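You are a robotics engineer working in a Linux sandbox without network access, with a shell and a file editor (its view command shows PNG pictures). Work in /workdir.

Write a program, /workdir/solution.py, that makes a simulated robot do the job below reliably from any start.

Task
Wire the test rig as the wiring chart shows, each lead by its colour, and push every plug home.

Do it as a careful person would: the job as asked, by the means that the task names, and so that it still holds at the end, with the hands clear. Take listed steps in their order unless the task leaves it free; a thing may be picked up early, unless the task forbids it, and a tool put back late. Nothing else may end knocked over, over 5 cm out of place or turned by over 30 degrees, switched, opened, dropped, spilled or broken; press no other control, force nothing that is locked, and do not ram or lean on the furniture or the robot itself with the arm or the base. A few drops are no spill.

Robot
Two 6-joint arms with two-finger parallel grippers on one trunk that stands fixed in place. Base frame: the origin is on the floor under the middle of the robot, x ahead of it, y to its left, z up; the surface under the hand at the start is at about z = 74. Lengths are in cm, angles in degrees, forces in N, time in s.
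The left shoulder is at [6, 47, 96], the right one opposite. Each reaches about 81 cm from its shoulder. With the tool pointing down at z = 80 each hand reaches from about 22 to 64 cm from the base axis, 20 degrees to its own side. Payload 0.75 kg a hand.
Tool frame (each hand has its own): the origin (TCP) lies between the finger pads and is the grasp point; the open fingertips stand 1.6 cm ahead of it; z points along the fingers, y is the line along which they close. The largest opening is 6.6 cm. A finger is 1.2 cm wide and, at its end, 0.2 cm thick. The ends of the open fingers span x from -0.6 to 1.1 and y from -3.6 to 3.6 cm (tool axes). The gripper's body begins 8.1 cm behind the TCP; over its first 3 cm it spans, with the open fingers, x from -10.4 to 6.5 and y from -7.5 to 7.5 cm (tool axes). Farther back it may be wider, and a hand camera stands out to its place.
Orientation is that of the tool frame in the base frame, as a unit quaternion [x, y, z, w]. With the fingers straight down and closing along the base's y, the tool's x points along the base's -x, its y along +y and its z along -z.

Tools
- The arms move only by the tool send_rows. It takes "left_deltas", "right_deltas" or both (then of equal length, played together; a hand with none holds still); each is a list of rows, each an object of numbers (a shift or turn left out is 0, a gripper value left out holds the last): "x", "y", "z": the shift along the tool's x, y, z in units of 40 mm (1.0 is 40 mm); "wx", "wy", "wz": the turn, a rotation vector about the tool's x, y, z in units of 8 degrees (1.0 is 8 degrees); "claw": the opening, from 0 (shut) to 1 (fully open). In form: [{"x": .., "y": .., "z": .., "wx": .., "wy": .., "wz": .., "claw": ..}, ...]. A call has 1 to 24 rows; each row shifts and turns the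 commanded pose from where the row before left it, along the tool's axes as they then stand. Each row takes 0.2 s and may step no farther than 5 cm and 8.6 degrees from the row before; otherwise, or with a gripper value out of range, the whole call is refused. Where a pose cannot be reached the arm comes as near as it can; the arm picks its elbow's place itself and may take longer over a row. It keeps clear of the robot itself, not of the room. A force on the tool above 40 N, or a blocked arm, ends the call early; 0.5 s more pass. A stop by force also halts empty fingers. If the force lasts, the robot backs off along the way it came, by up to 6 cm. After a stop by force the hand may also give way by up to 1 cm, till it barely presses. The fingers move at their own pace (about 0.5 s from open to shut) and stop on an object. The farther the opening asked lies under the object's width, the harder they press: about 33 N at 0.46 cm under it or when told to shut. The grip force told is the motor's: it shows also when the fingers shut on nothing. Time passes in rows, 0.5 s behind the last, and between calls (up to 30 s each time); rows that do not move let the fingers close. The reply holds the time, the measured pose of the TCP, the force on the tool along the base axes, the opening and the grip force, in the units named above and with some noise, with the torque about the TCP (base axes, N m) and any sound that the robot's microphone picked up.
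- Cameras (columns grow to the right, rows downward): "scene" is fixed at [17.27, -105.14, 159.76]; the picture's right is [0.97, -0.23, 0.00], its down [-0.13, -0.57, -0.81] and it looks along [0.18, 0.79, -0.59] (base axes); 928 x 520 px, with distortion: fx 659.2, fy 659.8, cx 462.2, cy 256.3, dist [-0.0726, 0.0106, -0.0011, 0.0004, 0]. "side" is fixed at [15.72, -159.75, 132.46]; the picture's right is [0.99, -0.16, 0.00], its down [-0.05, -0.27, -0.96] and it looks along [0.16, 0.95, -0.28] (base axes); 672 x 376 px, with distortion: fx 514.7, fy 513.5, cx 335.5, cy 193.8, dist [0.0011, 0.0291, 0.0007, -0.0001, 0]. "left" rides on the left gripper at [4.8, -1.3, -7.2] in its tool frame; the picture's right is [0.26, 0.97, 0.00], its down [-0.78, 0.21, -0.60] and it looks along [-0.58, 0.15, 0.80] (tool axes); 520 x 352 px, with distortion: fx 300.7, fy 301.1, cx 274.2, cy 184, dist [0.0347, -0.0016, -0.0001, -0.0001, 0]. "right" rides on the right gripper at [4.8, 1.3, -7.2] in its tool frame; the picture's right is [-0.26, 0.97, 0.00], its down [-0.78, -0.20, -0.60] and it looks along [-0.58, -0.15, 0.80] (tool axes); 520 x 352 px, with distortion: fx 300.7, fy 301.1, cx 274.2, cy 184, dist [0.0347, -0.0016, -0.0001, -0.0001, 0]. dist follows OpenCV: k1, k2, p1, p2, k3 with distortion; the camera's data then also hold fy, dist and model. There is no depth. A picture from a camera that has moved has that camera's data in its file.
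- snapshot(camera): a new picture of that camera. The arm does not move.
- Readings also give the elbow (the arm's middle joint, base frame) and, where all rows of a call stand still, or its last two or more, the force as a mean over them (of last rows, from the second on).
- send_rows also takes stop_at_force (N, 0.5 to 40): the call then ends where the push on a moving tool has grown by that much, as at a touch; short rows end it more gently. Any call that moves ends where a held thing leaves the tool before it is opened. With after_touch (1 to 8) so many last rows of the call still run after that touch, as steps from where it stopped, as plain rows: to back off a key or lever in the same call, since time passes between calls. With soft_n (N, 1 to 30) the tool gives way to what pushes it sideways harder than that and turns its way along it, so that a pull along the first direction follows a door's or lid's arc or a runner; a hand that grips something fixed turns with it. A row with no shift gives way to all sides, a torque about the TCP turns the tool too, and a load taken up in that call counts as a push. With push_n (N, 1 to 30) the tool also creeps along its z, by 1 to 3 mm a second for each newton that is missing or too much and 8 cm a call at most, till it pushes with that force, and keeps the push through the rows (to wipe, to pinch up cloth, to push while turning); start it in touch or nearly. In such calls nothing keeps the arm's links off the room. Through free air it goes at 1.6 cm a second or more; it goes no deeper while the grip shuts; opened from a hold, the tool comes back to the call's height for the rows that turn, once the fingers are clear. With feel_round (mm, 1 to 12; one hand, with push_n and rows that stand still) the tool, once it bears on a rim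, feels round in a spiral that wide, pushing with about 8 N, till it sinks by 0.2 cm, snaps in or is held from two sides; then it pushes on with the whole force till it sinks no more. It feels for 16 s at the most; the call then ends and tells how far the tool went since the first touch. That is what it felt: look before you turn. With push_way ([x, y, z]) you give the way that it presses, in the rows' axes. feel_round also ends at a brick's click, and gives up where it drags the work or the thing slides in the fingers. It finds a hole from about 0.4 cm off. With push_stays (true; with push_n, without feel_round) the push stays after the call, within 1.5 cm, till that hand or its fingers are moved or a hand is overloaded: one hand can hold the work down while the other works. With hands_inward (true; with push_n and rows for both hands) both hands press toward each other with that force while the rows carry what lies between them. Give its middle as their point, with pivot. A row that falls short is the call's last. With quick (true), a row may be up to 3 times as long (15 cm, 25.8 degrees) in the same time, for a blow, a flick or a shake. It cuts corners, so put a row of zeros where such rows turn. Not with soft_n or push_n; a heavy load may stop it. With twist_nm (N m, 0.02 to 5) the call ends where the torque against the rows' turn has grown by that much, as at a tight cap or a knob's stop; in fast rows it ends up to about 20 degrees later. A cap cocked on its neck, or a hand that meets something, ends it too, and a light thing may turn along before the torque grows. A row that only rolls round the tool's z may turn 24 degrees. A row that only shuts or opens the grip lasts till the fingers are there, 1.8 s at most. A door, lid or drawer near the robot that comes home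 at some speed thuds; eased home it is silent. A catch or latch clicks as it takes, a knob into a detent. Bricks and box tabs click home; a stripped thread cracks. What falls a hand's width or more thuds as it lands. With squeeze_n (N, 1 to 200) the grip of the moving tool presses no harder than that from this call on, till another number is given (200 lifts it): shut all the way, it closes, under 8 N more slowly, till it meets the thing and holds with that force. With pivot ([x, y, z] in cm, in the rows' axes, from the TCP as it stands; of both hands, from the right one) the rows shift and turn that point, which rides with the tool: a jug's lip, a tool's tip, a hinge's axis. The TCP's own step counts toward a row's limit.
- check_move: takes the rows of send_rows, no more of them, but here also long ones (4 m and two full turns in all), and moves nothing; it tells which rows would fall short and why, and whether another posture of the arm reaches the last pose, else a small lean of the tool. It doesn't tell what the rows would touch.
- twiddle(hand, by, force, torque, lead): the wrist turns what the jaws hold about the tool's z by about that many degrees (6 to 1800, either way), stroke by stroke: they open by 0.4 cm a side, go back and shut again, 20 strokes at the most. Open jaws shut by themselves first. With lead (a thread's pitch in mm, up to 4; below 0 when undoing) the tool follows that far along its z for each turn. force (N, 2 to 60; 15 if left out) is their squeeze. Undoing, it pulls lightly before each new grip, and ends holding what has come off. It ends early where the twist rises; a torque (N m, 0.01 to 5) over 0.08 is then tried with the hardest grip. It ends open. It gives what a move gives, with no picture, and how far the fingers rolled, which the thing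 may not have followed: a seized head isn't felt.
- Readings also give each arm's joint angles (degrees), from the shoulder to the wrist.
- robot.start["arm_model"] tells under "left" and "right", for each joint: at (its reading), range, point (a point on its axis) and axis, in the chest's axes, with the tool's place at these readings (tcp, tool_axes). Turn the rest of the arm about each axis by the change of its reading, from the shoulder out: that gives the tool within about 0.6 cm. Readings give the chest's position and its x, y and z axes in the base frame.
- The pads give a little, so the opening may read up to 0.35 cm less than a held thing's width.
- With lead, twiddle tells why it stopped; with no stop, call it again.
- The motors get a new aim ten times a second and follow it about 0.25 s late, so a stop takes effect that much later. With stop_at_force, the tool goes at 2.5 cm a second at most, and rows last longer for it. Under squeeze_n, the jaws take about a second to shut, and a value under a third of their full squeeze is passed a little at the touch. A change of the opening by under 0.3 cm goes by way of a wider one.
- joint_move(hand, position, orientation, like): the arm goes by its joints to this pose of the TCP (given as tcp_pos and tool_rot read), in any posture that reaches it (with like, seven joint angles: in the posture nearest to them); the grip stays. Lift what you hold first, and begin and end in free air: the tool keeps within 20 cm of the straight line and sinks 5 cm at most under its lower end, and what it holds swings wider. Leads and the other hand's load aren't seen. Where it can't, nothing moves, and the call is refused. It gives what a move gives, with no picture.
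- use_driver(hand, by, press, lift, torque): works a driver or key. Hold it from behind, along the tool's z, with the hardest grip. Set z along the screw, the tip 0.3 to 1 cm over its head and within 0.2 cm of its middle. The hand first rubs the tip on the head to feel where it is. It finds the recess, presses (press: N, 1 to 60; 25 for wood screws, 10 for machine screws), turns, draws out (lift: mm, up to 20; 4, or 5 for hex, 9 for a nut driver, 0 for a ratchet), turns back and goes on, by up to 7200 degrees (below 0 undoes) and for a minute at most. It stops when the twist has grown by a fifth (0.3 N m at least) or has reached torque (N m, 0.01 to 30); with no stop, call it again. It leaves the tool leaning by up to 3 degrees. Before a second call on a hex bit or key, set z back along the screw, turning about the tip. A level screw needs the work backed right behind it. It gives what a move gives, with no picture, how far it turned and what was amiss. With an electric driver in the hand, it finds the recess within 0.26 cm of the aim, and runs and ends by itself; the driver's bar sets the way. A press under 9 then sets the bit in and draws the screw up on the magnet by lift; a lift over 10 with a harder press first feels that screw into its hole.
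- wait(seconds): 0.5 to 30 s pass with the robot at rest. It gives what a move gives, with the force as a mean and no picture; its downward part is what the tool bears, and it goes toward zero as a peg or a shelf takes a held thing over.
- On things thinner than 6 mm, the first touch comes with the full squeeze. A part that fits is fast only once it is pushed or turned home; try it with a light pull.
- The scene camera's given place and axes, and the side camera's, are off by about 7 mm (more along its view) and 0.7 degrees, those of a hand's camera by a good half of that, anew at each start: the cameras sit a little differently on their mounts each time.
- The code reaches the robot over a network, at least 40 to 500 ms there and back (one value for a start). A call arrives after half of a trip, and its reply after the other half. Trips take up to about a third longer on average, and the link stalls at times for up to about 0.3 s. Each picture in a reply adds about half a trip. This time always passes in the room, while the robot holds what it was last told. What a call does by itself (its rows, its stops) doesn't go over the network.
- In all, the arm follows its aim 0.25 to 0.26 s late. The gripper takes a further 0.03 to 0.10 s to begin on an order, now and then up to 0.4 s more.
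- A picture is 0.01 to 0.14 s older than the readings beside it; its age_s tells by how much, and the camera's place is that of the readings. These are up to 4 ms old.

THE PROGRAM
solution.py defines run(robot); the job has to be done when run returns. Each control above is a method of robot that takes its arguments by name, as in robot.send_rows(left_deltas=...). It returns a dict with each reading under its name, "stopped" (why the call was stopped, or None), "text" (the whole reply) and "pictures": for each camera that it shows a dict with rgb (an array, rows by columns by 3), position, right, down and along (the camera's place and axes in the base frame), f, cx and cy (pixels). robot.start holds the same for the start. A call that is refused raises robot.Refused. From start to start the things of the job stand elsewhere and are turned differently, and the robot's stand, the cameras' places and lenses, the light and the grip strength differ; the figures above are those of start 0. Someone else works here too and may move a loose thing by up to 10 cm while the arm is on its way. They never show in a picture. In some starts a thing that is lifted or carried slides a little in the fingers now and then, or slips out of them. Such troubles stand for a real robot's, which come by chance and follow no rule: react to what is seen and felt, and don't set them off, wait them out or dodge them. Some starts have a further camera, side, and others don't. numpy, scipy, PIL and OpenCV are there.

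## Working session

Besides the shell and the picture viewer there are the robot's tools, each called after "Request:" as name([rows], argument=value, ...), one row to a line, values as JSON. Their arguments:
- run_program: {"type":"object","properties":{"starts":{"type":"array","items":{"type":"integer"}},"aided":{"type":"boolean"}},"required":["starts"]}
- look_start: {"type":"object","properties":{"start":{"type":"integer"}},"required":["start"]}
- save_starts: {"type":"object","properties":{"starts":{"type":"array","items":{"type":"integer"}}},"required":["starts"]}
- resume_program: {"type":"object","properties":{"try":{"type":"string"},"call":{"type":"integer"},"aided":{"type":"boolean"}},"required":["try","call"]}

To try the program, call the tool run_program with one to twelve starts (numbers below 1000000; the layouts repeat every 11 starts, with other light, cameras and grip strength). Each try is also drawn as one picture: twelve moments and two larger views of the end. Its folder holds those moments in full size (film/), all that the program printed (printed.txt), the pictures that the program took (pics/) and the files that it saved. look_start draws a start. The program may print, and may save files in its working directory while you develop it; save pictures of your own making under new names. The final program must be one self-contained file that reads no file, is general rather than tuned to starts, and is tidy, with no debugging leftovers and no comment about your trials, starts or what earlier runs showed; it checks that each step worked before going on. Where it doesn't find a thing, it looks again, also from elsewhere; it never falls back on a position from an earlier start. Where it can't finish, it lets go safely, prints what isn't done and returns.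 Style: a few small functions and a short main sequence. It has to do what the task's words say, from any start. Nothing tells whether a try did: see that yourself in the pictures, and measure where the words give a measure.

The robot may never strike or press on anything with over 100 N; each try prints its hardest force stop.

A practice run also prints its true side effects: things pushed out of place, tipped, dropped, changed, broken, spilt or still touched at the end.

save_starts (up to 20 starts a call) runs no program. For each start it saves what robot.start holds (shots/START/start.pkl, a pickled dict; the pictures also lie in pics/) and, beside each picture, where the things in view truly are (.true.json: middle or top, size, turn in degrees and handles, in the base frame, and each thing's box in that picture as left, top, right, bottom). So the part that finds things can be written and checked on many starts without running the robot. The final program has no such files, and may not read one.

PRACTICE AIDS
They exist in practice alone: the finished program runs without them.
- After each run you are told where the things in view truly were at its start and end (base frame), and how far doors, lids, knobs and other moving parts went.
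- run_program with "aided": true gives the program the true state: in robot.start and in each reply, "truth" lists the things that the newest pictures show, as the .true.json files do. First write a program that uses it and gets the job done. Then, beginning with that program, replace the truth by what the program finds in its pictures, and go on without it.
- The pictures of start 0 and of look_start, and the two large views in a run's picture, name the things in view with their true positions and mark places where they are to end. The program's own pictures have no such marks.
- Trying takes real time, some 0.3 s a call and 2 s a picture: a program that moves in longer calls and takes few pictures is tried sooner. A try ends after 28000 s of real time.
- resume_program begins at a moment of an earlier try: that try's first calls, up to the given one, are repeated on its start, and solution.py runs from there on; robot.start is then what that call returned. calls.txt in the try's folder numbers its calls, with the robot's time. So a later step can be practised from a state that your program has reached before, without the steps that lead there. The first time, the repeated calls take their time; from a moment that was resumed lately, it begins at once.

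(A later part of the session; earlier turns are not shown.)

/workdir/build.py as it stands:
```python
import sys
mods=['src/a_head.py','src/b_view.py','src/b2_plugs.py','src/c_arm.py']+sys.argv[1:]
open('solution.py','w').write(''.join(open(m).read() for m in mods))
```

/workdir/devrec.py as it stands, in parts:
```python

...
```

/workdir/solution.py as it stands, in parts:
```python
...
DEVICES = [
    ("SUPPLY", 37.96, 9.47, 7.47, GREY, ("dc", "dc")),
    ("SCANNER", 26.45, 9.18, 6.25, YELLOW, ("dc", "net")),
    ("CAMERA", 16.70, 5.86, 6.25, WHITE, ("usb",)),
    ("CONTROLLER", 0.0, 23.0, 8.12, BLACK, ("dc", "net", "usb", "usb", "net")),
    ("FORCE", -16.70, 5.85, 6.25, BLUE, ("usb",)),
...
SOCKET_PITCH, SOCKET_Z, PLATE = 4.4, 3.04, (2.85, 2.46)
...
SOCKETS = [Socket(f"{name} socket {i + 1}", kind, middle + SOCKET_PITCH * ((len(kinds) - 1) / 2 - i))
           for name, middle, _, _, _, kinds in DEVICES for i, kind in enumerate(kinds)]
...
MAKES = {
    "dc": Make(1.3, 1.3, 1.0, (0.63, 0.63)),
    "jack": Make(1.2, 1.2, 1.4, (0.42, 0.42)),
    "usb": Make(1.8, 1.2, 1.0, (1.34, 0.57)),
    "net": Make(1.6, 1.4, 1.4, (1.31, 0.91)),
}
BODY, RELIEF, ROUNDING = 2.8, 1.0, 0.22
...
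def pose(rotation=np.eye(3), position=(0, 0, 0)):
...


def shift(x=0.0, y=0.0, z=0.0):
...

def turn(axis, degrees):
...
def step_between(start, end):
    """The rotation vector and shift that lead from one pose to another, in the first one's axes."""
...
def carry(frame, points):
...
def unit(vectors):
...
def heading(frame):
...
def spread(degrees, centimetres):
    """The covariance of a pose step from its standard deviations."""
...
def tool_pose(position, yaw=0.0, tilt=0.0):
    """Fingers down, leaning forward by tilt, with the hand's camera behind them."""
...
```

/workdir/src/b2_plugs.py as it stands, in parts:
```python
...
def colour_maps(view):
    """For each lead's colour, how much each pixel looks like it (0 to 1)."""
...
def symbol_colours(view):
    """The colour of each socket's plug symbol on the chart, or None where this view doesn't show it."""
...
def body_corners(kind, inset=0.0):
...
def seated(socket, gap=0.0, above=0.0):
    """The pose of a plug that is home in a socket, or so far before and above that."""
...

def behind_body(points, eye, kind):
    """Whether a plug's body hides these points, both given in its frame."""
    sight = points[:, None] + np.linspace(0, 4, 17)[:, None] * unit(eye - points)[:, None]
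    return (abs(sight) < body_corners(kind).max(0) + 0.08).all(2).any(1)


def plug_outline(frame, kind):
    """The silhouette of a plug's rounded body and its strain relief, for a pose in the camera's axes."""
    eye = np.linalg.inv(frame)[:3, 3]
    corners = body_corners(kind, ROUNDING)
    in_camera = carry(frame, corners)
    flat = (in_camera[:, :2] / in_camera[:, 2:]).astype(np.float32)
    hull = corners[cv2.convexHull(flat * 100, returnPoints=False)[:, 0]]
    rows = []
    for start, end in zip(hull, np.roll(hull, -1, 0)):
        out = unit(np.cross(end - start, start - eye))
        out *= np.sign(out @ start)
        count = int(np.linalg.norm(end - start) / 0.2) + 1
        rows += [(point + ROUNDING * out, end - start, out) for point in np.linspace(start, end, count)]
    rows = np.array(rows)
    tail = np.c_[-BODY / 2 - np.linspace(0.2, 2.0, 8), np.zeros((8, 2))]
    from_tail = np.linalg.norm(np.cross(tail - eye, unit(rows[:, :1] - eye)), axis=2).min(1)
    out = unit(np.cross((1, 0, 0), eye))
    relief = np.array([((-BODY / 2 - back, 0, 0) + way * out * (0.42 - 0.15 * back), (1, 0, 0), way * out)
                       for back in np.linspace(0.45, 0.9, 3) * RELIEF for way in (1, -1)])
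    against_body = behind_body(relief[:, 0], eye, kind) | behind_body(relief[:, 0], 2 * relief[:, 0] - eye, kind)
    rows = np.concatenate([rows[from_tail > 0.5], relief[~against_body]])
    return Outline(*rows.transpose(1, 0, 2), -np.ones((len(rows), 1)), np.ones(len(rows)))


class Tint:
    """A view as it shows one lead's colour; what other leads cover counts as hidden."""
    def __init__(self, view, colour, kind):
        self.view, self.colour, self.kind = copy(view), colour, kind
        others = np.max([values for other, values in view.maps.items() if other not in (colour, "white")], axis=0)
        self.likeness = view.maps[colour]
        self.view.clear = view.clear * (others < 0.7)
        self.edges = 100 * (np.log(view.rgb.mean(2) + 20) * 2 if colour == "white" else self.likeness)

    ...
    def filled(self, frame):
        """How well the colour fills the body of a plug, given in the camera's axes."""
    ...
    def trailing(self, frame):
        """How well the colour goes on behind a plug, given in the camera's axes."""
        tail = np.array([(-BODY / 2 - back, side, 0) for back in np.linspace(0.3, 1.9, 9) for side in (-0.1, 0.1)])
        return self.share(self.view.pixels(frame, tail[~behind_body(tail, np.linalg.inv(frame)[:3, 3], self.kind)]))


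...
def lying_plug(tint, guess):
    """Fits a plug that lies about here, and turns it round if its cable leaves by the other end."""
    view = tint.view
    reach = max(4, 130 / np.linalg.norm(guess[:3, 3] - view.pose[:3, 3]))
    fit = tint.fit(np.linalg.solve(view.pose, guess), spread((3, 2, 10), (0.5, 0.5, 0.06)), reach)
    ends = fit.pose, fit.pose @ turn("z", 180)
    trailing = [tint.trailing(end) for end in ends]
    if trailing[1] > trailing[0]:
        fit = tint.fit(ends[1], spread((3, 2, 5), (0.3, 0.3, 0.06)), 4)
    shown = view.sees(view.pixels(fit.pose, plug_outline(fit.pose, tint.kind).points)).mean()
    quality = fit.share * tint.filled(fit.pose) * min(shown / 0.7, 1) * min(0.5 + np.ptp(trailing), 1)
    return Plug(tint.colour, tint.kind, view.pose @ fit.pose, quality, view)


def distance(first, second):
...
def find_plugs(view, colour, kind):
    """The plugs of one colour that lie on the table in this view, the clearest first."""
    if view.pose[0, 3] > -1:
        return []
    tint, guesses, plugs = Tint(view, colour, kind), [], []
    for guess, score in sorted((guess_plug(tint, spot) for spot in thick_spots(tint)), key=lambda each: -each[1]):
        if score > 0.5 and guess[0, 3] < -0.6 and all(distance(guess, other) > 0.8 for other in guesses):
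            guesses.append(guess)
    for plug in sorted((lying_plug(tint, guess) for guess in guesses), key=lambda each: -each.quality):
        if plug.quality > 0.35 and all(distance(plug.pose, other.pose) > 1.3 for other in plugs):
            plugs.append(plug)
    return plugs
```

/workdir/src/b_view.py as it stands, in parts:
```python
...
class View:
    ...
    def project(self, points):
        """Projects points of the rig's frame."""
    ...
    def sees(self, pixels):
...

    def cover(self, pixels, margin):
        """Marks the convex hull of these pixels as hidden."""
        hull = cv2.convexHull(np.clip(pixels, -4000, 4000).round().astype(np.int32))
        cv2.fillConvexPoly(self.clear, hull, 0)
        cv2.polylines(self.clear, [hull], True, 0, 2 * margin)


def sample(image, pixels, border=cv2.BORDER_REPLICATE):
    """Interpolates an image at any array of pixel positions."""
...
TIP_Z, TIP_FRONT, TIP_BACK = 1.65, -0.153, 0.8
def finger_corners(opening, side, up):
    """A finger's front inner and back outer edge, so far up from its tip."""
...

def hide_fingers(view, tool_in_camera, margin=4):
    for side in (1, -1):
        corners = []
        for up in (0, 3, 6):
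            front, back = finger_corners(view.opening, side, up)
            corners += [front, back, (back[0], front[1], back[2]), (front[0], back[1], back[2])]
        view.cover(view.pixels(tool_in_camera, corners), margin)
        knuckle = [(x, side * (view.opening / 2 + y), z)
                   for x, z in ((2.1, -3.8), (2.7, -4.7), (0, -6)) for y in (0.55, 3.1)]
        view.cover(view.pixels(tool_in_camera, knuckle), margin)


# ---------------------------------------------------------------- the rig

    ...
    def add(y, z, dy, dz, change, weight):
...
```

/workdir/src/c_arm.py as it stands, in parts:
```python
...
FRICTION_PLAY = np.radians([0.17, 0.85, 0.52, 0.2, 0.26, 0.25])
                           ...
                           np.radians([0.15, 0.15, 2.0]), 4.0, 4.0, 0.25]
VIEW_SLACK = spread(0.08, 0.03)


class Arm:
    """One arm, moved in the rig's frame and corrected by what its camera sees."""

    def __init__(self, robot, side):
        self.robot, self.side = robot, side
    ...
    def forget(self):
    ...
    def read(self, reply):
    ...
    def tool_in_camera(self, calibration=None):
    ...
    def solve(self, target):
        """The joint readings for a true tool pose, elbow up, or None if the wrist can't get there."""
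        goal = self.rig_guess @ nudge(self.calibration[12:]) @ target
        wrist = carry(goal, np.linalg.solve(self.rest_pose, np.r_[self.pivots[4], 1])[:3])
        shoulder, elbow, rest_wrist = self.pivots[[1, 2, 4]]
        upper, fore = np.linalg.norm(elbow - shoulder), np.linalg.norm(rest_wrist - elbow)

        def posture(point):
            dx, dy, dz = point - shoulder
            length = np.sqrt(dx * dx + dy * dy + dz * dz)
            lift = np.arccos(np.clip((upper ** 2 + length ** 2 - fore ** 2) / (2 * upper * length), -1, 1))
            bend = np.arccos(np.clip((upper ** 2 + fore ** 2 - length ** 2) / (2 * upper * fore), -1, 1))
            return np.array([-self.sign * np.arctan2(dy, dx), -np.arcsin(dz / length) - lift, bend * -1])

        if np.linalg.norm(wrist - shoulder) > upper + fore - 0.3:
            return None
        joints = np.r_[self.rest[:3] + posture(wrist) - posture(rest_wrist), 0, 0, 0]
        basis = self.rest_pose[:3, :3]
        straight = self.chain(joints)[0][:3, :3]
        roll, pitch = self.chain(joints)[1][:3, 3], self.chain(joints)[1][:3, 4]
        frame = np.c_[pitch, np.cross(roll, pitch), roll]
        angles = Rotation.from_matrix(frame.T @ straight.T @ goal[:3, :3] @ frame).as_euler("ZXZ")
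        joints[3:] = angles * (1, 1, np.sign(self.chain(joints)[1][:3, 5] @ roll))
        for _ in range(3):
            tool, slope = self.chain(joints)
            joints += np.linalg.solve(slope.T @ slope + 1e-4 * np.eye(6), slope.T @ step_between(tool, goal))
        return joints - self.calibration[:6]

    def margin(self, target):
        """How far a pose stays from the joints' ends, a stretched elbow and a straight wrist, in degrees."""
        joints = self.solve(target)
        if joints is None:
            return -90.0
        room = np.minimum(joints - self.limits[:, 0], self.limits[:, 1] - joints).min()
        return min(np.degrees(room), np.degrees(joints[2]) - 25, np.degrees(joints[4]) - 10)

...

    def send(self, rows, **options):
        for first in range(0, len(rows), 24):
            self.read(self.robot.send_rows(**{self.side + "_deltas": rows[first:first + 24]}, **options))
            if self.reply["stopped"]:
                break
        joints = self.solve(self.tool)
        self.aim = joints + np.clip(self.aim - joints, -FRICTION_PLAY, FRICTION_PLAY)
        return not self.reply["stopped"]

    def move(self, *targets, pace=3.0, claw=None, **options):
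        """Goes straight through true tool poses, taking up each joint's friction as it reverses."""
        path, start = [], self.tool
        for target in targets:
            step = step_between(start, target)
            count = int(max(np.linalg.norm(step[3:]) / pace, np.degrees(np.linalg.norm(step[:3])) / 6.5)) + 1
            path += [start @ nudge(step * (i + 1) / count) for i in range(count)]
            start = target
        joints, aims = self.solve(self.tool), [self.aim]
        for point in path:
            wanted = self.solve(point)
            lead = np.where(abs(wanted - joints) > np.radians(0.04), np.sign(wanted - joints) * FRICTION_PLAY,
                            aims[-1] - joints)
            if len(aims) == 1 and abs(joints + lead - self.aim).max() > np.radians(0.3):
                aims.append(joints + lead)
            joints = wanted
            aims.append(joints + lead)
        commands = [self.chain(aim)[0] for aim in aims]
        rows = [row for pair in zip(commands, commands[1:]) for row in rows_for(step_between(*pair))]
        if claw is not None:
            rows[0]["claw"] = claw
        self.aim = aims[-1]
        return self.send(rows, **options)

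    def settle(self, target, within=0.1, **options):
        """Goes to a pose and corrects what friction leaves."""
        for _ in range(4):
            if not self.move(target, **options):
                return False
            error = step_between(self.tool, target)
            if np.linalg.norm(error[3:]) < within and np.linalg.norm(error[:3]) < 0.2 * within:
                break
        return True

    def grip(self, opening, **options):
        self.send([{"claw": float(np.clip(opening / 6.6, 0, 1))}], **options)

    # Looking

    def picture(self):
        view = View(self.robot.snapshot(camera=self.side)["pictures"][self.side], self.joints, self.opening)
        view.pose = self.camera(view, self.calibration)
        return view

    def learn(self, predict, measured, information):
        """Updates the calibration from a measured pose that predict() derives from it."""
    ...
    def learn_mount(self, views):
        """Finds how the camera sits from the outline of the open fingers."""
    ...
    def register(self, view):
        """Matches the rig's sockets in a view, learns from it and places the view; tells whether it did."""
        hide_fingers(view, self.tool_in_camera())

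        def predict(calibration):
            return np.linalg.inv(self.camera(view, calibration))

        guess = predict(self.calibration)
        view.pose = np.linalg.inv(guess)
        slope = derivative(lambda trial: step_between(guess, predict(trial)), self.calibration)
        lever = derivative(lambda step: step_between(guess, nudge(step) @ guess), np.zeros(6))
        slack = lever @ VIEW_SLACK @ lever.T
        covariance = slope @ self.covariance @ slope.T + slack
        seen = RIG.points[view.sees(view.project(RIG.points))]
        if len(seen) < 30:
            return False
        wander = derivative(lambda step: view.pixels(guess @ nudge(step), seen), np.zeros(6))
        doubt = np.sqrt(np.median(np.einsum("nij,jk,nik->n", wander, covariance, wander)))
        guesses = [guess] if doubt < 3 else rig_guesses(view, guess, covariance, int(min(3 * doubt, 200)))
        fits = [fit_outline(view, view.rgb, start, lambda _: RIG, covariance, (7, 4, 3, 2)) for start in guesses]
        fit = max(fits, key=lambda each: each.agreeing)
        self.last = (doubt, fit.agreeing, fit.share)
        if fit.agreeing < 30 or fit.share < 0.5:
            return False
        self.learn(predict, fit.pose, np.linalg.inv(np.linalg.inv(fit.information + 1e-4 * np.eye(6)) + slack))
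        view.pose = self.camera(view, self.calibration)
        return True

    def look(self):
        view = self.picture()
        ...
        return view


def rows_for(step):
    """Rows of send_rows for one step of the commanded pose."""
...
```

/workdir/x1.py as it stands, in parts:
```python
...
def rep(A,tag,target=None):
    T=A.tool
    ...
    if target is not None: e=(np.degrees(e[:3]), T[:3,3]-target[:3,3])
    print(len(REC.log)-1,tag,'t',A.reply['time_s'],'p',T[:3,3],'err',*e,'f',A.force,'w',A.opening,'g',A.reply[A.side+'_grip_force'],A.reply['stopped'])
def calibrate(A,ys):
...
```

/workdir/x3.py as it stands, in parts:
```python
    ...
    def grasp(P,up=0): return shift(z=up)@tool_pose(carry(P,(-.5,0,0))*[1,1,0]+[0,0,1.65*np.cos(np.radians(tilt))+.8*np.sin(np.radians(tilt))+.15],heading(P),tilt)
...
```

```bash
cd /workdir && rm -f .gitignore && python - <<'EOF'
s=open('src/b2_plugs.py').read()
s=s.replace('''def behind_body(points, eye, kind):
    """Whether a plug's body hides these points, both given in its frame."""
    sight = points[:, None] + np.linspace(0, 4, 17)[:, None] * unit(eye - points)[:, None]
    return (abs(sight) < body_corners(kind).max(0) + 0.08).all(2).any(1)
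''','''def beside_body(points, eye, kind, margin=0.08):
    """Whether an eye sees these points beside a plug's body, all given in the plug's frame."""
    sight = points[:, None] + np.linspace(-4, 4, 41)[:, None] * unit(eye - points)[:, None]
    return ~(abs(sight) < body_corners(kind).max(0) + margin).all(2).any(1)
''')
s=s.replace('''    against_body = behind_body(relief[:, 0], eye, kind) | behind_body(relief[:, 0], 2 * relief[:, 0] - eye, kind)
    rows = np.concatenate([rows[from_tail > 0.5], relief[~against_body]])''','''    rows = np.concatenate([rows[from_tail > 0.5], relief[beside_body(relief[:, 0], eye, kind)]])''')
s=s.replace("tail[~behind_body(","tail[beside_body(")
s=s.replace("min(shown / 0.7, 1) * min","min(shown / 0.8, 1) * min").replace("plug.quality > 0.35","plug.quality > 0.42")
s+='''
def held_plug(view, plug, expected):
    """The pose in the camera's axes of a plug between the fingers, which may have slid or tipped there."""
    tint = Tint(view, plug.colour, plug.kind)
    best = (0.4, None)
    for along, up, pitch in [(0, 0, 0), (0.5, 0, 0), (-0.5, 0, 0), (0, -0.4, 0), (0, 0, 15), (0, 0, -15)]:
        guess = expected @ shift(along, 0, up) @ turn("y", pitch)
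        fit = tint.fit(guess, spread((1, 4, 1), (0.25, 0.04, 0.15)), 9)
        quality = fit.share * tint.filled(fit.pose) * (0.9 if along or up or pitch else 1)
        if quality > best[0]:
            best = quality, fit.pose
    note("held", best[0])
    return best[1]


def seated_plug(view, socket, colour):
    """The pose of a plug of this colour that sticks in a socket, or None."""
    tint = Tint(view, colour, socket.kind)
    fits = [tint.fit(np.linalg.solve(view.pose, seated(socket, gap)), spread(1.5, (0.4, 0.08, 0.03)), 6)
            for gap in (0, 0.6)]
    fit = max(fits, key=lambda each: each.agreeing)
    note("seat", socket.name, fit.agreeing, fit.share, tint.filled(fit.pose), step_between(seated(socket), view.pose @ fit.pose)[3:])
    return view.pose @ fit.pose if fit.agreeing > 8 and tint.filled(fit.pose) > 0.6 else None

'''
open('src/b2_plugs.py','w').write(s)

s=open('src/b_view.py').read()
s=s.replace('''    def cover(self, pixels, margin):
        """Marks the convex hull of these pixels as hidden."""
        hull = cv2.convexHull(np.clip(pixels, -4000, 4000).round().astype(np.int32))
        cv2.fillConvexPoly(self.clear, hull, 0)
        cv2.polylines(self.clear, [hull], True, 0, 2 * margin)
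''','''    def without(self, frame, solids, margin=4):
        """The same view with convex solids hidden; their frame is given in the camera's axes."""
        view = copy(self)
        view.clear = self.clear.copy()
        for corners in solids:
            if carry(frame, corners)[:, 2].min() > 0.5:
                hull = cv2.convexHull(np.clip(self.pixels(frame, corners), -4000, 4000).round().astype(np.int32))
                cv2.fillConvexPoly(view.clear, hull, 0)
                cv2.polylines(view.clear, [hull], True, 0, 2 * margin)
        return view
''')
a=s.index('def hide_fingers'); b=s.index('# ---------------------------------------------------------------- the rig')
s=s[:a]+'''def finger_solids(opening, sides=(1, -1)):
    """The corners of each finger's blade and knuckle."""
    solids = []
    for side in sides:
        edges = [finger_corners(opening, side, up) for up in (0, 1.5, 3, 4.5, 6)]
        solids.append([(a[0], b[1], a[2]) for pair in edges for a in pair for b in pair])
        solids.append([(x, side * (opening / 2 + y), z) for x, z in ((2.1, -3.8), (2.7, -4.7), (0, -6)) for y in (0.55, 3.1)])
    return solids


'''+s[b:]
open('src/b_view.py','w').write(s)

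s=open('src/c_arm.py').read()
s=s.replace('''        """The joint readings for a true tool pose, elbow up, or None if the wrist can't get there."""''','''        """The joint readings for a true tool pose, elbow up; one that is too far off is drawn nearer."""''')
s=s.replace('''        if np.linalg.norm(wrist - shoulder) > upper + fore - 0.3:
            return None
''','''        excess = unit(wrist - shoulder) * max(np.linalg.norm(wrist - shoulder) - (upper + fore - 0.8), 0)
        goal, wrist = shift(*-excess) @ goal, wrist - excess
''')
s=s.replace('''        if joints is None:
            return -90.0
''','')
s=s.replace('''        hide_fingers(view, self.tool_in_camera())

''','''
''').replace('''tells whether it did."""

        def''','''tells whether it did."""
        def''')
s=s.replace('''        self.last = (doubt, fit.agreeing, fit.share)
''','''        note("reg", round(doubt, 1), fit.agreeing, round(fit.share, 2), np.round(view.pose[:3, 3] - np.linalg.inv(fit.pose)[:3, 3], 2), quiet=fit.share > 0.6)
''')
a=s.index('    def look(self)'); b=s.index('def rows_for')
s=s[:a]+'''    def past_fingers(self, view):
        return view.without(self.tool_in_camera(), finger_solids(view.opening))


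'''+s[b:]
a=s.index('    def send(self'); b=s.index('    def move(self')
s=s[:a]+'''    def send(self, rows, may_stop=False, **options):
        for first in range(0, len(rows), 24):
            self.read(self.robot.send_rows(**{self.side + "_deltas": rows[first:first + 24]}, **options))
            if self.reply["stopped"]:
                break
        joints = self.solve(self.tool)
        restarted = self.reply["stopped"] or "commanded pose is now" in self.reply["text"]
        self.aim = joints if restarted else joints + np.clip(self.aim - joints, -FRICTION_PLAY, FRICTION_PLAY)
        if self.reply["stopped"] and not may_stop:
            raise Mishap(self.reply["stopped"])

'''+s[b:]
s=s.replace("        return self.send(rows, **options)\n","        self.send(rows, **options)\n")
a=s.index('    def settle(self'); b=s.index('    # Looking')
s=s[:a]+'''    def travel(self, target, **options):
        """Goes to a pose by way of free air, above the plugs and back from the rig."""
        ends = self.tool, target
        raised = [shift(min(-6.5 - end[0, 3], 0), 0, max(TRAVEL_HEIGHT - end[2, 3], 0)) @ end for end in ends]
        self.move(*(raised if distance(*ends) > 4 else []), target, pace=4, **options)

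    def grip(self, opening):
        self.send([{"claw": float(np.clip(opening / FULL_OPENING, 0, 1))}])

    def push(self, force, **options):
        """Pushes towards the rig; tells whether something snapped in."""
        way = [float(part) for part in self.tool[0, :3]]
        self.send([{"x": 0.0}] * 6, may_stop=True, push_n=force, push_way=way, **options)
        return "snap" in self.reply["text"].partition("heard")[2]

'''+s[b:]
s=s.replace('''VIEW_SLACK = spread(0.08, 0.03)
''','''VIEW_SLACK = spread(0.08, 0.03)
FULL_OPENING, TRAVEL_HEIGHT = 6.6, 9.0


class Mishap(Exception):
    """A step didn't work out."""
''')
open('src/c_arm.py','w').write(s)
EOF
cat > src/d_job.py <<'EOF'


# ---------------------------------------------------------------- what is known

class Job:
    """The wiring, the sockets that are done, and where the loose plugs were last seen."""

    def __init__(self, robot):
        self.arms = [Arm(robot, "left"), Arm(robot, "right")]
        self.wiring, self.done, self.plugs, self.views = {}, set(), [], []
        self.setbacks, self.parked = Counter(), set()

    def open_sockets(self, colour=None):
        return [socket for socket, wanted in self.wiring.items() if socket not in self.done and colour in (None, wanted)]

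    def loose(self, colour):
        return [plug for plug in self.plugs if plug.colour == colour]

    def unseen(self):
        """The open sockets of leads that have a plug unaccounted for."""
        return [socket for socket in self.open_sockets()
                if len(self.loose(self.wiring[socket])) < len(self.open_sockets(self.wiring[socket]))]

    def park(self, arm):
        if arm not in self.parked:
            arm.travel(tool_pose((-24, 38 * arm.sign, 22)))
            self.parked.add(arm)

    def go(self, arm, target, **options):
        """Takes one arm somewhere, with the other out of its way."""
        for other in self.arms:
            if other is not arm:
                self.park(other)
        self.parked.discard(arm)
        arm.travel(target, **options)

    def look(self, arm):
        """Takes a picture, refines the arm's calibration and notes where the loose plugs are."""
        picture = arm.picture()
        picture.maps = colour_maps(arm.past_fingers(picture))
        seats = [carry(seated(socket), plug_hull(socket.kind)) for socket in self.done]
        view = arm.past_fingers(picture).without(np.linalg.inv(picture.pose), seats)
        arm.register(view)
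        picture.pose = view.pose
        if arm.opening > FULL_OPENING - 0.5:
            self.views = [view] + self.views[:19]
            for colour, kind in {self.wiring[socket]: socket.kind for socket in self.open_sockets()}.items():
                self.remember(view, colour, find_plugs(view, colour, kind))
        return picture

    def remember(self, view, colour, found):
        kept = [old for old in self.loose(colour) if all(distance(old.pose, new.pose) > 2.2 for new in found)
                and not shows_well(view, carry(old.pose, plug_hull(old.kind))).all()]
        ranked = sorted(found + kept, key=lambda plug: -plug.quality - 0.25 * (plug.view is view))
        self.plugs = [plug for plug in self.plugs if plug.colour != colour] + ranked[:len(self.open_sockets(colour))]

    def clutter(self, points):
        """How likely each point is taken by a lead, from the newest views that show it."""
        taken = np.full(points.shape[:-1], 0.3)
        for view in reversed(self.views):
            taken = np.where(shows_well(view, points), any_lead(view, points), taken)
        return taken


def plug_hull(kind):
    return np.r_[body_corners(kind), [(-BODY / 2 - RELIEF, y, z) for y in (-0.3, 0.3) for z in (-0.3, 0.3)]]


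def shows_well(view, points):
    sight = view.pose[:3, 3] - points
    return view.sees(view.project(points)) & (np.hypot(sight[..., 0], sight[..., 1]) < 1.1 * sight[..., 2])


def any_lead(view, points):
    pixels = view.project(points)
    return np.max([sample(values, pixels) for values in view.maps.values()], axis=0) > 0.6


# ---------------------------------------------------------------- getting to know the place

def calibrate(job, arm):
    """Lets a hand learn its errors from its own fingers and from the rig's sockets."""
    for lean in (0, 8, -8):
        arm.forget()
        pictures = []
        for x, y, z, yaw, tilt in ((-16, 15, 12, -10, 20), (-13, 21, 9, -10, 28), (-16, 28, 12, 10, 12), (-13, 34, 9, 10, 16)):
            job.go(arm, tool_pose((x, y * arm.sign, z), yaw, tilt + lean), claw=1.0)
            pictures.append(arm.picture())
        mounted = arm.learn_mount(pictures)
        if sum(arm.register(arm.past_fingers(picture)) for picture in pictures) >= 3 and mounted:
            return
    raise Mishap(f"the {arm.side} hand's camera doesn't make out the rig")


def read_chart(job):
    """Reads the colour for each socket from the chart, from more places until it makes sense."""
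    votes = {socket: Counter() for socket in SOCKETS}
    for arm in reversed(job.arms):
        for yaw in (-15, 0, -30):
            job.go(arm, tool_pose((-16, 6 * arm.sign, 24), yaw * arm.sign, 66))
            for socket, colour in zip(SOCKETS, symbol_colours(arm.past_fingers(arm.picture()))):
                votes[socket].update([colour] if colour else [])
            wiring = {socket: max(tally, key=tally.get) for socket, tally in votes.items() if tally}
            pairs = Counter((colour, socket.kind) for socket, colour in wiring.items())
            note("chart", list(wiring.values()))
            if len(wiring) == len(SOCKETS) and set(pairs.values()) == {2} and len(pairs) == len(set(wiring.values())):
                return wiring
    raise Mishap("the wiring chart can't be read")


def survey(job, turned):
    """Looks over the table, near the sockets that lack a plug first, until all loose plugs are known."""
    posts = [(arm, x, y * arm.sign) for arm in job.arms for x in (-13, -22) for y in (8, 24, 40)]
    while posts and job.unseen():
        post = min(posts, key=lambda each: min(abs(each[2] - socket.y) for socket in job.unseen()) - each[1]
                   + 15 * (each[0] in job.parked))
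        posts.remove(post)
        arm, x, y = post
        job.go(arm, tool_pose((x, y, 16), turned - 10 * arm.sign, 4), claw=1.0)
        job.look(arm)
    note("survey", [(p.colour, np.round(p.pose[:2, 3], 1).tolist(), round(heading(p.pose)), round(float(p.quality), 2)) for p in job.plugs])


# ---------------------------------------------------------------- planning

# A grip's place along the plug, the tool's lean, and whether the hand faces the plug's nose.
Grip = namedtuple("Grip", "along tilt facing")
Plan = namedtuple("Plan", "cost plug socket arm grip direct")
TILTS = (16, 12, 21, 26, 31, 35, 39, 42)
HOVER, SPARE = 4.5, 1.1
HAND = np.array([(x, y, -8.1) for x, half in ((-10.4, 2.5), (-2.5, 7.5), (2.5, 7.5), (6.5, 3.5)) for y in (-half, 0, half)])


def grasp_pose(plug_pose, grip, above=0.0):
    """The tool's pose with the fingertips just over the table, on both sides of a lying plug."""
    sine, cosine = np.sin(np.radians(grip.tilt)), np.cos(np.radians(grip.tilt))
    x, y, _ = carry(plug_pose, (grip.along, 0, 0))
    stance = shift(x, y, above) @ turn("z", heading(plug_pose) + 180 * grip.facing)
    return stance @ tool_pose((0.3 * cosine - 1.45 * sine, 0, TIP_Z * cosine + TIP_BACK * sine + 0.22), 0, grip.tilt)


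def usual_hold(kind, grip):
    """A plug's pose in the tool's frame after an exact grasp."""
    lying = shift(z=MAKES[kind].height / 2)
    return np.linalg.solve(grasp_pose(lying, grip), lying)


def fits(job, arm, tool, opening):
    """Whether the arm reaches a pose, with its hand clear of the devices and of the plugs in them."""
    points = carry(tool, np.concatenate([HAND, *finger_solids(opening)]))
    x, y, z = points.T
    for (_, middle, width, height, _, _) in DEVICES:
        if ((x > -0.15) & (abs(y - middle) < width / 2 + 1) & (z < height + 1.4)).any():
            return False
    for socket in job.done:
        if ((x > -BODY - RELIEF - 0.3) & (abs(y - socket.y) < 1.3) & (abs(z - SOCKET_Z) < 1.3)).any():
            return False
    return abs(heading(tool @ turn("y", 180))) < 112 and arm.margin(tool) > 3


def can_grasp(job, arm, plug_pose, kind, grip):
    return (fits(job, arm, grasp_pose(plug_pose, grip), MAKES[kind].width + SPARE)
            and fits(job, arm, grasp_pose(plug_pose, grip, HOVER), MAKES[kind].width + SPARE))


def can_insert(job, arm, socket, hold):
    return fits(job, arm, seated(socket, -0.2) @ np.linalg.inv(hold), MAKES[socket.kind].width)


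def crowding(plug, along):
    """The share of the fingertips' landing places that other leads take up."""
    side = MAKES[plug.kind].width / 2
    points = np.array([(along + x, way * (side + y), z) for x in np.linspace(-0.7, 0.7, 5) for way in (1, -1)
                       for y in (0.2, 0.45, 0.7, 0.9) for z in (-0.4, 0.3)])
    points = points[beside_body(points, np.linalg.solve(plug.pose, plug.view.pose)[:3, 3], plug.kind, 0.14)]
    return any_lead(plug.view, carry(plug.pose, points)).mean()


def direct_grip(job, plug_pose, socket, along):
    """An arm and a grip that can take a plug from this pose right into the socket, or None."""
    arms = sorted(job.arms, key=lambda arm: -arm.sign * (plug_pose[1, 3] + socket.y))
    for tilt in TILTS:
        grip = Grip(along, tilt, False)
        for arm in arms:
            if (arm.sign * socket.y > -13 and can_insert(job, arm, socket, usual_hold(socket.kind, grip))
                    and can_grasp(job, arm, plug_pose, socket.kind, grip)):
                return arm, grip
    return None


def any_grip(job, plug, along):
    """An arm and a grip that can at least pick a plug up, to lay it down better, or None."""
    for facing in (False, True):
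        for tilt in (26, 16, 8, 34):
            for arm in sorted(job.arms, key=lambda arm: -arm.sign * plug.pose[1, 3]):
                if can_grasp(job, arm, plug.pose, plug.kind, Grip(along, tilt, facing)):
                    return arm, Grip(along, tilt, facing)
    return None


def socket_for(job, plug):
    """The plug's socket; the two ends of a lead keep their order from left to right."""
    sockets = job.open_sockets(plug.colour)
    ends = [other.pose[1, 3] for other in job.loose(plug.colour)]
    if len(ends) < 2:
        return min(sockets, key=lambda socket: abs(socket.y - plug.pose[1, 3]))
    return sockets[0] if plug.pose[1, 3] >= max(ends) else sockets[-1]


def nuisance(job, plug, socket):
    """How much plugging this in now would get in the way of the plugs that still lie about."""
    y, cost = plug.pose[1, 3], 0.0
    for other in job.plugs:
        if other is not plug:
            x, side = other.pose[:2, 3]
            cost += np.interp(abs(side - socket.y), (2, 4.5), (1, 0)) * np.interp(x, (-12, -5), (0.3, 2.5))
            cost += 1.5 * (other.colour == plug.colour and min(y, socket.y) < side < max(y, socket.y))
    return cost + 0.02 * abs(socket.y - y) - 0.05 * plug.pose[0, 3]


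def plan_for(job, plug):
    """The best way to get on with a plug, or None."""
    socket = socket_for(job, plug)
    cost = nuisance(job, plug, socket) + 1.5 * job.setbacks[plug.colour] - (len(job.open_sockets(plug.colour)) == 1)
    places = sorted((12 * crowding(plug, along) + extra, along) for along, extra in ((-0.4, 0), (-0.8, 0.3), (0.1, 0.4)))
    for direct in (True, False):
        for extra, along in places:
            way = direct_grip(job, plug.pose, socket, along) if direct else any_grip(job, plug, along)
            if way:
                return Plan(cost + extra + (not direct), plug, socket, *way, direct)
    return None


def best_plan(job):
    plans = [plan for plan in (plan_for(job, plug) for plug in job.plugs) if plan]
    return min(plans, key=lambda plan: plan.cost + 0.4 * (plan.arm in job.parked), default=None)


def free_place(job, plan, grip):
    """A clear place to lay a held plug down, from which it can be taken to its socket."""
    plug, arm = plan.plug, plan.arm
    yaws = [np.copysign(75, heading(plug.pose))] if grip.facing else (0, -25, 25)
    places = np.array([shift(x, y, 0.6) @ turn("z", yaw) for x in range(-21, -7, 2) for y in range(-44, 48, 2) for yaw in yaws])
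    around = np.array([(x, y, -0.3) for x in np.arange(-3.5, 3.1, 0.4) for y in np.arange(-2.4, 2.5, 0.4)])
    taken = job.clutter(np.array([carry(place, around) for place in places])).mean(1)
    costs = 25 * taken + [0.05 * distance(place, plug.pose) + 0.005 * abs(heading(place)) for place in places]
    anchors = [seated(socket) for socket in job.done if job.wiring[socket] == plug.colour]
    for place in places[np.argsort(costs)]:
        if (all(distance(place, anchor) < 30 for anchor in anchors) and can_grasp(job, arm, place, plug.kind, grip)
                and all(direct_grip(job, shift(1.5, side) @ place, plan.socket, -0.4) for side in (-2.5, 2.5))):
            return place
    return plug.pose


# ---------------------------------------------------------------- handling the plugs

def close_look(job, plan):
    """Hovers over the plug and plans afresh from there; gives None if another plug had better go first."""
    for _ in range(3):
        job.go(plan.arm, grasp_pose(plan.plug.pose, plan.grip, HOVER), claw=1.0)
        job.look(plan.arm)
        job.plugs = [plug for plug in job.plugs if plug is not plan.plug]
        seen = [plug for plug in job.loose(plan.plug.colour) if plug.view is job.views[0]]
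        plug = min(seen, key=lambda each: distance(each.pose, plan.plug.pose), default=None)
        fresh = plug and plan_for(job, plug)
        note("close", plug and (np.round(plug.pose[:3, 3], 2), round(heading(plug.pose)), round(plug.quality, 2)), fresh and (round(fresh.cost, 2), fresh.grip, fresh.direct, crowding(plug, fresh.grip.along)))
        if not fresh or fresh.cost > plan.cost + 1:
            return None
        step = step_between(plan.arm.tool, grasp_pose(plug.pose, fresh.grip, HOVER))
        if fresh.arm is plan.arm and np.linalg.norm(step[3:]) < 2 and np.linalg.norm(step[:3]) < 0.35:
            return fresh
        plan = fresh
    return None


def pick(job, plan):
    """Grips a plug and lifts it; gives its pose in the tool's frame."""
    arm, plug, width = plan.arm, plan.plug, MAKES[plan.plug.kind].width
    job.plugs = [other for other in job.plugs if other is not plug]
    arm.grip(width + SPARE)
    for above in (2.0, 0.9, 0.0):
        arm.move(grasp_pose(plug.pose, plan.grip, above), pace=1.5)
    goal = grasp_pose(plug.pose, plan.grip)
    note("down", arm.tool[:3, 3] - goal[:3, 3], arm.force)
    if arm.tool[2, 3] - goal[2, 3] > 0.45:
        raise Mishap("a finger came down on something")
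    hold = usual_hold(plug.kind, plan.grip)
    hold[[0, 2], 3] = np.linalg.solve(arm.tool, plug.pose)[[0, 2], 3]
    arm.grip(0)
    note("grip", arm.opening, width)
    if arm.opening < 0.25:
        raise Mishap("the fingers shut on nothing")
    return hold


def check_hold(job, arm, plug, hold):
    """Looks how the plug sits between the fingers now; gives None if it doesn't sit well."""
    camera = arm.tool_in_camera()
    view = job.look(arm).without(camera, finger_solids(arm.opening, [-arm.sign])[:1], 2)
    found = held_plug(view, plug, camera @ hold)
    if found is not None:
        change = step_between(camera @ hold, found)
        note("hold", np.degrees(change[:3]), change[3:], arm.opening)
    if found is None or not -0.3 < arm.opening - MAKES[plug.kind].width < 0.1:
        return None
    return np.linalg.solve(camera, found)


def plug_in(job, plan, hold):
    """Brings a held plug to its socket and pushes it home; tells whether it snapped in."""
    arm, socket, nose = plan.arm, plan.socket, MAKES[plan.socket.kind].nose
    for width in (4, 6, 7):
        arm.travel(seated(socket, nose + 3.0, 2.5) @ np.linalg.inv(hold))
        hold = check_hold(job, arm, plan.plug, hold)
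        if hold is None or not can_insert(job, arm, socket, hold):
            return False
        for gap, above in ((1.6, 0.7), (0.8, 0.25), (0.25, 0.05)):
            arm.move(seated(socket, nose + gap, above) @ np.linalg.inv(hold), pace=1.3)
        note("front", step_between(seated(socket, nose + 0.25), arm.tool @ hold)[3:])
        snapped = arm.push(15, feel_round=width)
        note("push", snapped, step_between(seated(socket), arm.tool @ hold)[3:], extra(arm.reply))
        if not snapped and (arm.tool @ hold)[0, 3] > -BODY / 2 - nose / 2:
            snapped = arm.push(25)
            note("push2", snapped, step_between(seated(socket), arm.tool @ hold)[3:], extra(arm.reply))
        if snapped:
            return True
        arm.move(shift(-nose - 0.8) @ arm.tool, pace=1)
    return False


def let_go(arm):
    """Opens the fingers just enough and takes them up and away."""
    arm.grip(arm.opening + 1.4)
    arm.move(shift(-0.5, 0, 2.5) @ arm.tool, shift(-1.5, 0, 5) @ arm.tool, pace=1.5)
    arm.grip(FULL_OPENING)


def lay_down(job, plan):
    place = free_place(job, plan, plan.grip)
    note("lay", place[:2, 3], heading(place))
    plan.arm.travel(grasp_pose(place, plan.grip, 3))
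    plan.arm.move(grasp_pose(place, plan.grip, 0.25), pace=1.5)
    let_go(plan.arm)


def carry_out(job, plan):
    """Takes a plug to its socket, or else lays it down where the next try is easier."""
    hold = pick(job, plan)
    if plan.direct and plug_in(job, plan, hold):
        job.done.add(plan.socket)
        let_go(plan.arm)
        seated_plug(plan.arm.past_fingers(job.look(plan.arm)), plan.socket, plan.plug.colour)
    else:
        job.setbacks[plan.plug.colour] += plan.direct
        lay_down(job, plan)
        job.look(plan.arm)


def recover(arm):
    """Puts down whatever the hand holds and gets it clear."""
    for step in (put_down, let_go):
        try:
            step(arm)
        except Mishap:
            pass


def put_down(arm):
    tool = arm.tool
    if 0.25 < arm.opening < 2.4 and tool[2, 3] > 3 and arm.reply[arm.side + "_grip_force"] > 10:
        back = shift(min(-9 - tool[0, 3], 0)) @ tool
        arm.move(back, shift(z=2.6 - tool[2, 3]) @ back, pace=1.5)


def wire_up(job):
    for step in range(60):
        if job.unseen():
            survey(job, (0, 20, -20)[step % 3])
        if not job.open_sockets():
            return
        plan = best_plan(job)
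        if plan:
            note("PLAN", step, plan.plug.colour, plan.socket.name, plan.arm.side, plan.grip, plan.direct, round(plan.cost, 2), np.round(plan.plug.pose[:2, 3], 1), round(heading(plan.plug.pose)))
            try:
                fresh = close_look(job, plan)
                if fresh:
                    carry_out(job, fresh)
            except Mishap as mishap:
                print(f"Trouble with the {plan.plug.colour} lead: {mishap}")
                job.setbacks[plan.plug.colour] += 1
                for arm in job.arms:
                    if arm not in job.parked:
                        recover(arm)
                        job.look(arm)
        elif step > 3 and job.setbacks[None] > 2:
            return
        else:
            job.setbacks[None] += 1
            job.plugs = []


def run(robot):
    job = Job(robot)
    try:
        for arm in job.arms:
            calibrate(job, arm)
        job.wiring = read_chart(job)
        wire_up(job)
    except Mishap as mishap:
        print("Stopped:", mishap)
    for arm in job.arms:
        job.park(arm)
    for socket in SOCKETS:
        if socket not in job.done:
            print("Not wired:", socket.name)
EOF
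cat > devnote.py <<'EOF'


NOTES=[]
def note(*a,quiet=False):
    def f(x):
        if isinstance(x,(float,np.floating)): return '%.2f'%x
        if isinstance(x,tuple): return '('+' '.join(map(f,x))+')'
        return str(x)
    if not quiet:
        n=len(REC.log)-1 if 'REC' in globals() else 0
        with open('notes.txt','a') as o: print(n,*map(f,a),file=o)
def extra(r):
    t=' | '.join(l for l in r['text'].split('\n') if not l.startswith(('time_s','left','right','chest','stopped')))
    return t.replace('the left tool went since the first touch','went').replace('the right tool went since the first touch','went')+' | '+str(r['stopped']).split('): ')[-1].split(';')[0]
EOF
cat > mk.sh <<'EOF'
#!/bin/bash
cd /workdir; python build.py src/d_job.py devnote.py devrec.py && python -m py_compile solution.py && python -m pyflakes solution.py 2>/dev/null | head
EOF
chmod +x mk.sh; ./mk.sh
```

```text
(no output)
```

Request:
run_program(starts=[0])

```text
start 0: the program ran to its end; ended at 192 s after 156 calls; force stops 0; side effects: none; picture: runs/010_start0/film.png
truly, at the start (base frame, cm): red lead middle [36.0, 39.3, 74.3]; red plug middle [48.0, 42.7, 74.6], turned -89.0 degrees; red plug middle [48.2, 36.5, 74.6], turned -89.0 degrees; orange lead middle [35.6, 17.8, 74.7]; orange plug middle [47.8, 17.9, 74.6], turned -101.0 degrees; orange plug middle [46.6, 11.8, 74.6], turned -101.0 degrees; blue lead middle [26.2, 18.0, 74.2]; blue plug middle [36.3, 25.8, 74.7], turned -67.0 degrees; blue plug middle [38.7, 20.1, 74.7], turned -67.0 degrees; white lead middle [34.0, -6.0, 74.3]; white plug middle [46.5, -5.1, 74.6], turned -100.0 degrees; white plug middle [45.4, -11.2, 74.6], turned -100.0 degrees; purple lead middle [39.1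, 7.8, 74.3]; purple plug middle [51.6, 6.4, 74.6], turned -111.0 degrees; purple plug middle [49.4, 0.6, 74.6], turned -111.0 degrees; green lead middle [36.4, -37.9, 74.3]
truly, at the end (base frame, cm): red lead middle [36.0, 39.3, 74.3]; red plug middle [48.0, 42.7, 74.6], turned -89.0 degrees; red plug middle [48.2, 36.5, 74.6], turned -89.0 degrees; orange lead middle [35.6, 17.8, 74.7]; orange plug middle [47.8, 17.9, 74.6], turned -101.0 degrees; orange plug middle [46.6, 11.8, 74.6], turned -101.0 degrees; blue lead middle [26.2, 18.0, 74.2]; blue plug middle [36.3, 25.8, 74.7], turned -67.0 degrees; blue plug middle [38.7, 20.1, 74.7], turned -67.0 degrees; white lead middle [34.0, -6.0, 74.3]; white plug middle [46.5, -5.1, 74.6], turned -100.0 degrees; white plug middle [45.4, -11.2, 74.6], turned -100.0 degrees; purple lead middle [39.1, 7.8, 74.3]; purple plug middle [51.6, 6.4, 74.6], turned -111.0 degrees; purple plug middle [49.4, 0.6, 74.6], turned -111.0 degrees; green lead middle [36.4, -37.9, 74.3]
Not wired: SUPPLY socket 1
Not wired: SUPPLY socket 2
Not wired: SCANNER socket 1
Not wired: SCANNER socket 2
Not wired: CAMERA socket 1
Not wired: CONTROLLER socket 1
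Not wired: CONTROLLER socket 2
Not wired: CONTROLLER socket 3
Not wired: CONTROLLER socket 4
Not wired: CONTROLLER socket 5
Not wired: FORCE socket 1
Not wired: DRIVE socket 1
Not wired: DRIVE socket 2
Not wired: STOP socket 1
```

```bash
cd /workdir; cat runs/010_start0/notes.txt | cut -c1-260
```

```text
20 chart ['orange', 'red', 'orange', 'blue', 'white', 'red', 'blue', 'white', 'purple', 'green', 'purple', 'green', 'yellow', 'yellow']
35 survey [('orange', [-7.6, 16.2], -10, 0.91), ('orange', [-8.7, 10.2], -12, 0.9), ('red', [-7.1, 34.9], 0, 0.99), ('red', [-7.2, 41.0], -1, 0.92), ('blue', [-16.8, 18.4], 23, 0.95), ('blue', [-19.1, 24.1], 23, 0.92), ('white', [-8.8, -6.7], -10, 0.9), ('whit
35 PLAN 0 blue SCANNER socket 2 left (-0.40 16 False) True 0.96 [-19.1  24.1] 23
37 close None None
37 PLAN 1 blue SCANNER socket 2 left (-0.40 16 False) True 0.96 [-19.2  24.2] 23
39 close None None
39 PLAN 2 blue SCANNER socket 2 left (-0.40 16 False) True 0.96 [-19.2  24.2] 23
41 close None None
41 PLAN 3 blue SCANNER socket 2 left (-0.40 16 False) True 0.96 [-19.3  24.2] 23
43 close None None
43 PLAN 4 blue SCANNER socket 2 left (-0.40 16 False) True 0.96 [-19.3  24.2] 23
45 close None None
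45 PLAN 5 blue SCANNER socket 2 left (-0.40 16 False) True 0.97 [-19.3  24.2] 22
47 close None None
47 PLAN 6 blue SCANNER socket 2 left (-0.40 16 False) True 0.96 [-19.3  24.2] 23
49 close None None
49 PLAN 7 blue SCANNER socket 2 left (-0.40 16 False) True 0.97 [-19.3  24.2] 22
51 close None None
51 PLAN 8 blue SCANNER socket 2 left (-0.40 16 False) True 0.96 [-19.2  24.2] 23
53 close None None
53 PLAN 9 blue SCANNER socket 2 left (-0.40 16 False) True 0.97 [-19.3  24.2] 23
55 close None None
55 PLAN 10 blue SCANNER socket 2 left (-0.40 16 False) True 0.96 [-19.2  24.2] 23
57 close None None
57 PLAN 11 blue SCANNER socket 2 left (-0.40 16 False) True 0.96 [-19.2  24.2] 23
59 close None None
59 PLAN 12 blue SCANNER socket 2 left (-0.40 16 False) True 0.96 [-19.2  24.2] 23
61 close None None
61 PLAN 13 blue SCANNER socket 2 left (-0.40 16 False) True 0.96 [-19.2  24.2] 23
63 close None None
63 PLAN 14 blue SCANNER socket 2 left (-0.40 16 False) True 0.96 [-19.2  24.2] 23
65 close None None
65 PLAN 15 blue SCANNER socket 2 left (-0.40 16 False) True 0.96 [-19.2  24.2] 22
67 close None None
67 PLAN 16 blue SCANNER socket 2 left (-0.40 16 False) True 0.96 [-19.2  24.2] 23
69 close None None
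69 PLAN 17 blue SCANNER socket 2 left (-0.40 16 False) True 0.96 [-19.2  24.2] 23
71 close None None
71 PLAN 18 blue SCANNER socket 2 left (-0.40 16 False) True 0.96 [-19.2  24.2] 23
73 close None None
73 PLAN 19 blue SCANNER socket 2 left (-0.40 16 False) True 0.96 [-19.2  24.2] 23
75 close None None
75 PLAN 20 blue SCANNER socket 2 left (-0.40 16 False) True 0.97 [-19.3  24.2] 23
77 close None None
77 PLAN 21 blue SCANNER socket 2 left (-0.40 16 False) True 0.96 [-19.2  24.2] 23
79 close None None
79 PLAN 22 blue SCANNER socket 2 left (-0.40 16 False) True 0.97 [-19.3  24.2] 23
81 close None None
81 PLAN 23 blue SCANNER socket 2 left (-0.40 16 False) True 0.96 [-19.2  24.2] 23
83 close None None
83 PLAN 24 blue SCANNER socket 2 left (-0.40 16 False) True 0.96 [-19.2  24.2] 23
85 close None None
85 PLAN 25 blue SCANNER socket 2 left (-0.40 16 False) True 0.96 [-19.3  24.2] 22
87 close None None
87 PLAN 26 blue SCANNER socket 2 left (-0.40 16 False) True 0.96 [-19.2  24.2] 24
89 close None None
89 PLAN 27 blue SCANNER socket 2 left (-0.40 16 False) True 0.96 [-19.3  24.2] 23
91 close None None
91 PLAN 28 blue SCANNER socket 2 left (-0.40 16 False) True 0.96 [-19.2  24.2] 23
93 close None None
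93 PLAN 29 blue SCANNER socket 2 left (-0.40 16 False) True 0.96 [-19.3  24.2] 23
95 close None None
95 PLAN 30 blue SCANNER socket 2 left (-0.40 16 False) True 0.96 [-19.2  24.2] 23
97 close None None
97 PLAN 31 blue SCANNER socket 2 left (-0.40 16 False) True 0.97 [-19.3  24.2] 22
99 close None None
99 PLAN 32 blue SCANNER socket 2 left (-0.40 16 False) True 0.96 [-19.2  24.2] 23
101 close None None
101 PLAN 33 blue SCANNER socket 2 left (-0.40 16 False) True 0.96 [-19.3  24.2] 22
103 close None None
103 PLAN 34 blue SCANNER socket 2 left (-0.40 16 False) True 0.96 [-19.2  24.2] 23
105 close None None
105 PLAN 35 blue SCANNER socket 2 left (-0.40 16 False) True 0.97 [-19.3  24.2] 22
107 close None None
107 PLAN 36 blue SCANNER socket 2 left (-0.40 16 False) True 0.96 [-19.2  24.2] 23
109 close None None
109 PLAN 37 blue SCANNER socket 2 left (-0.40 16 False) True 0.96 [-19.3  24.2] 23
111 close None None
111 PLAN 38 blue SCANNER socket 2 left (-0.40 16 False) True 0.96 [-19.3  24.2] 23
113 close None None
113 PLAN 39 blue SCANNER socket 2 left (-0.40 16 False) True 0.96 [-19.3  24.2] 23
115 close None None
115 PLAN 40 blue SCANNER socket 2 left (-0.40 16 False) True 0.96 [-19.2  24.2] 23
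117 close None None
117 PLAN 41 blue SCANNER socket 2 left (-0.40 16 False) True 0.96 [-19.2  24.2] 23
119 close None None
119 PLAN 42 blue SCANNER socket 2 left (-0.40 16 False) True 0.96 [-19.3  24.2] 23
121 close None None
121 PLAN 43 blue SCANNER socket 2 left (-0.40 16 False) True 0.96 [-19.2  24.2] 23
123 close None None
123 PLAN 44 blue SCANNER socket 2 left (-0.40 16 False) True 0.96 [-19.3  24.2] 23
125 close None None
125 PLAN 45 blue SCANNER socket 2 left (-0.40 16 False) True 0.96 [-19.2  24.2] 24
127 close None None
127 PLAN 46 blue SCANNER socket 2 left (-0.40 16 False) True 0.96 [-19.3  24.2] 22
129 close None None
129 PLAN 47 blue SCANNER socket 2 left (-0.40 16 False) True 0.97 [-19.3  24.2] 23
131 close None None
131 PLAN 48 blue SCANNER socket 2 left (-0.40 16 False) True 0.97 [-19.3  24.2] 23
133 close None None
133 PLAN 49 blue SCANNER socket 2 left (-0.40 16 False) True 0.96 [-19.2  24.2] 23
135 close None None
135 PLAN 50 blue SCANNER socket 2 left (-0.40 16 False) True 0.96 [-19.2  24.2] 22
137 close None None
137 PLAN 51 blue SCANNER socket 2 left (-0.40 16 False) True 0.97 [-19.3  24.2] 23
139 close None None
139 PLAN 52 blue SCANNER socket 2 left (-0.40 16 False) True 0.96 [-19.2  24.2] 22
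141 close None None
141 PLAN 53 blue SCANNER socket 2 left (-0.40 16 False) True 0.96 [-19.3  24.2] 23
143 close None None
143 PLAN 54 blue SCANNER socket 2 left (-0.40 16 False) True 0.96 [-19.2  24.2] 23
145 close None None
145 PLAN 55 blue SCANNER socket 2 left (-0.40 16 False) True 0.96 [-19.2  24.2] 23
147 close None None
147 PLAN 56 blue SCANNER socket 2 left (-0.40 16 False) True 0.96 [-19.3  24.2] 23
149 close None None
149 PLAN 57 blue SCANNER socket 2 left (-0.40 16 False) True 0.96 [-19.2  24.2] 23
151 close None None
151 PLAN 58 blue SCANNER socket 2 left (-0.40 16 False) True 0.96 [-19.3  24.2] 23
153 close None None
153 PLAN 59 blue SCANNER socket 2 left (-0.40 16 False) True 0.96 [-19.2  24.2] 23
155 close None None
```

```bash
cd /workdir && python - <<'EOF'
s=open('src/b2_plugs.py').read()
s=s.replace("self.view, self.colour, self.kind = copy(view), colour, kind","self.whole, self.view, self.colour, self.kind = view, copy(view), colour, kind")
s=s.replace("view.pose @ fit.pose, quality, view)","view.pose @ fit.pose, quality, tint.whole)")
open('src/b2_plugs.py','w').write(s)
s=open('src/d_job.py').read()
s=s.replace('''                if fresh:
                    carry_out(job, fresh)
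''','''                if fresh:
                    carry_out(job, fresh)
                else:
                    job.setbacks[plan.plug.colour] += 0.3
''').replace("range(60)","range(30)")
open('src/d_job.py','w').write(s)
EOF
./mk.sh
```

```text
(no output)
```

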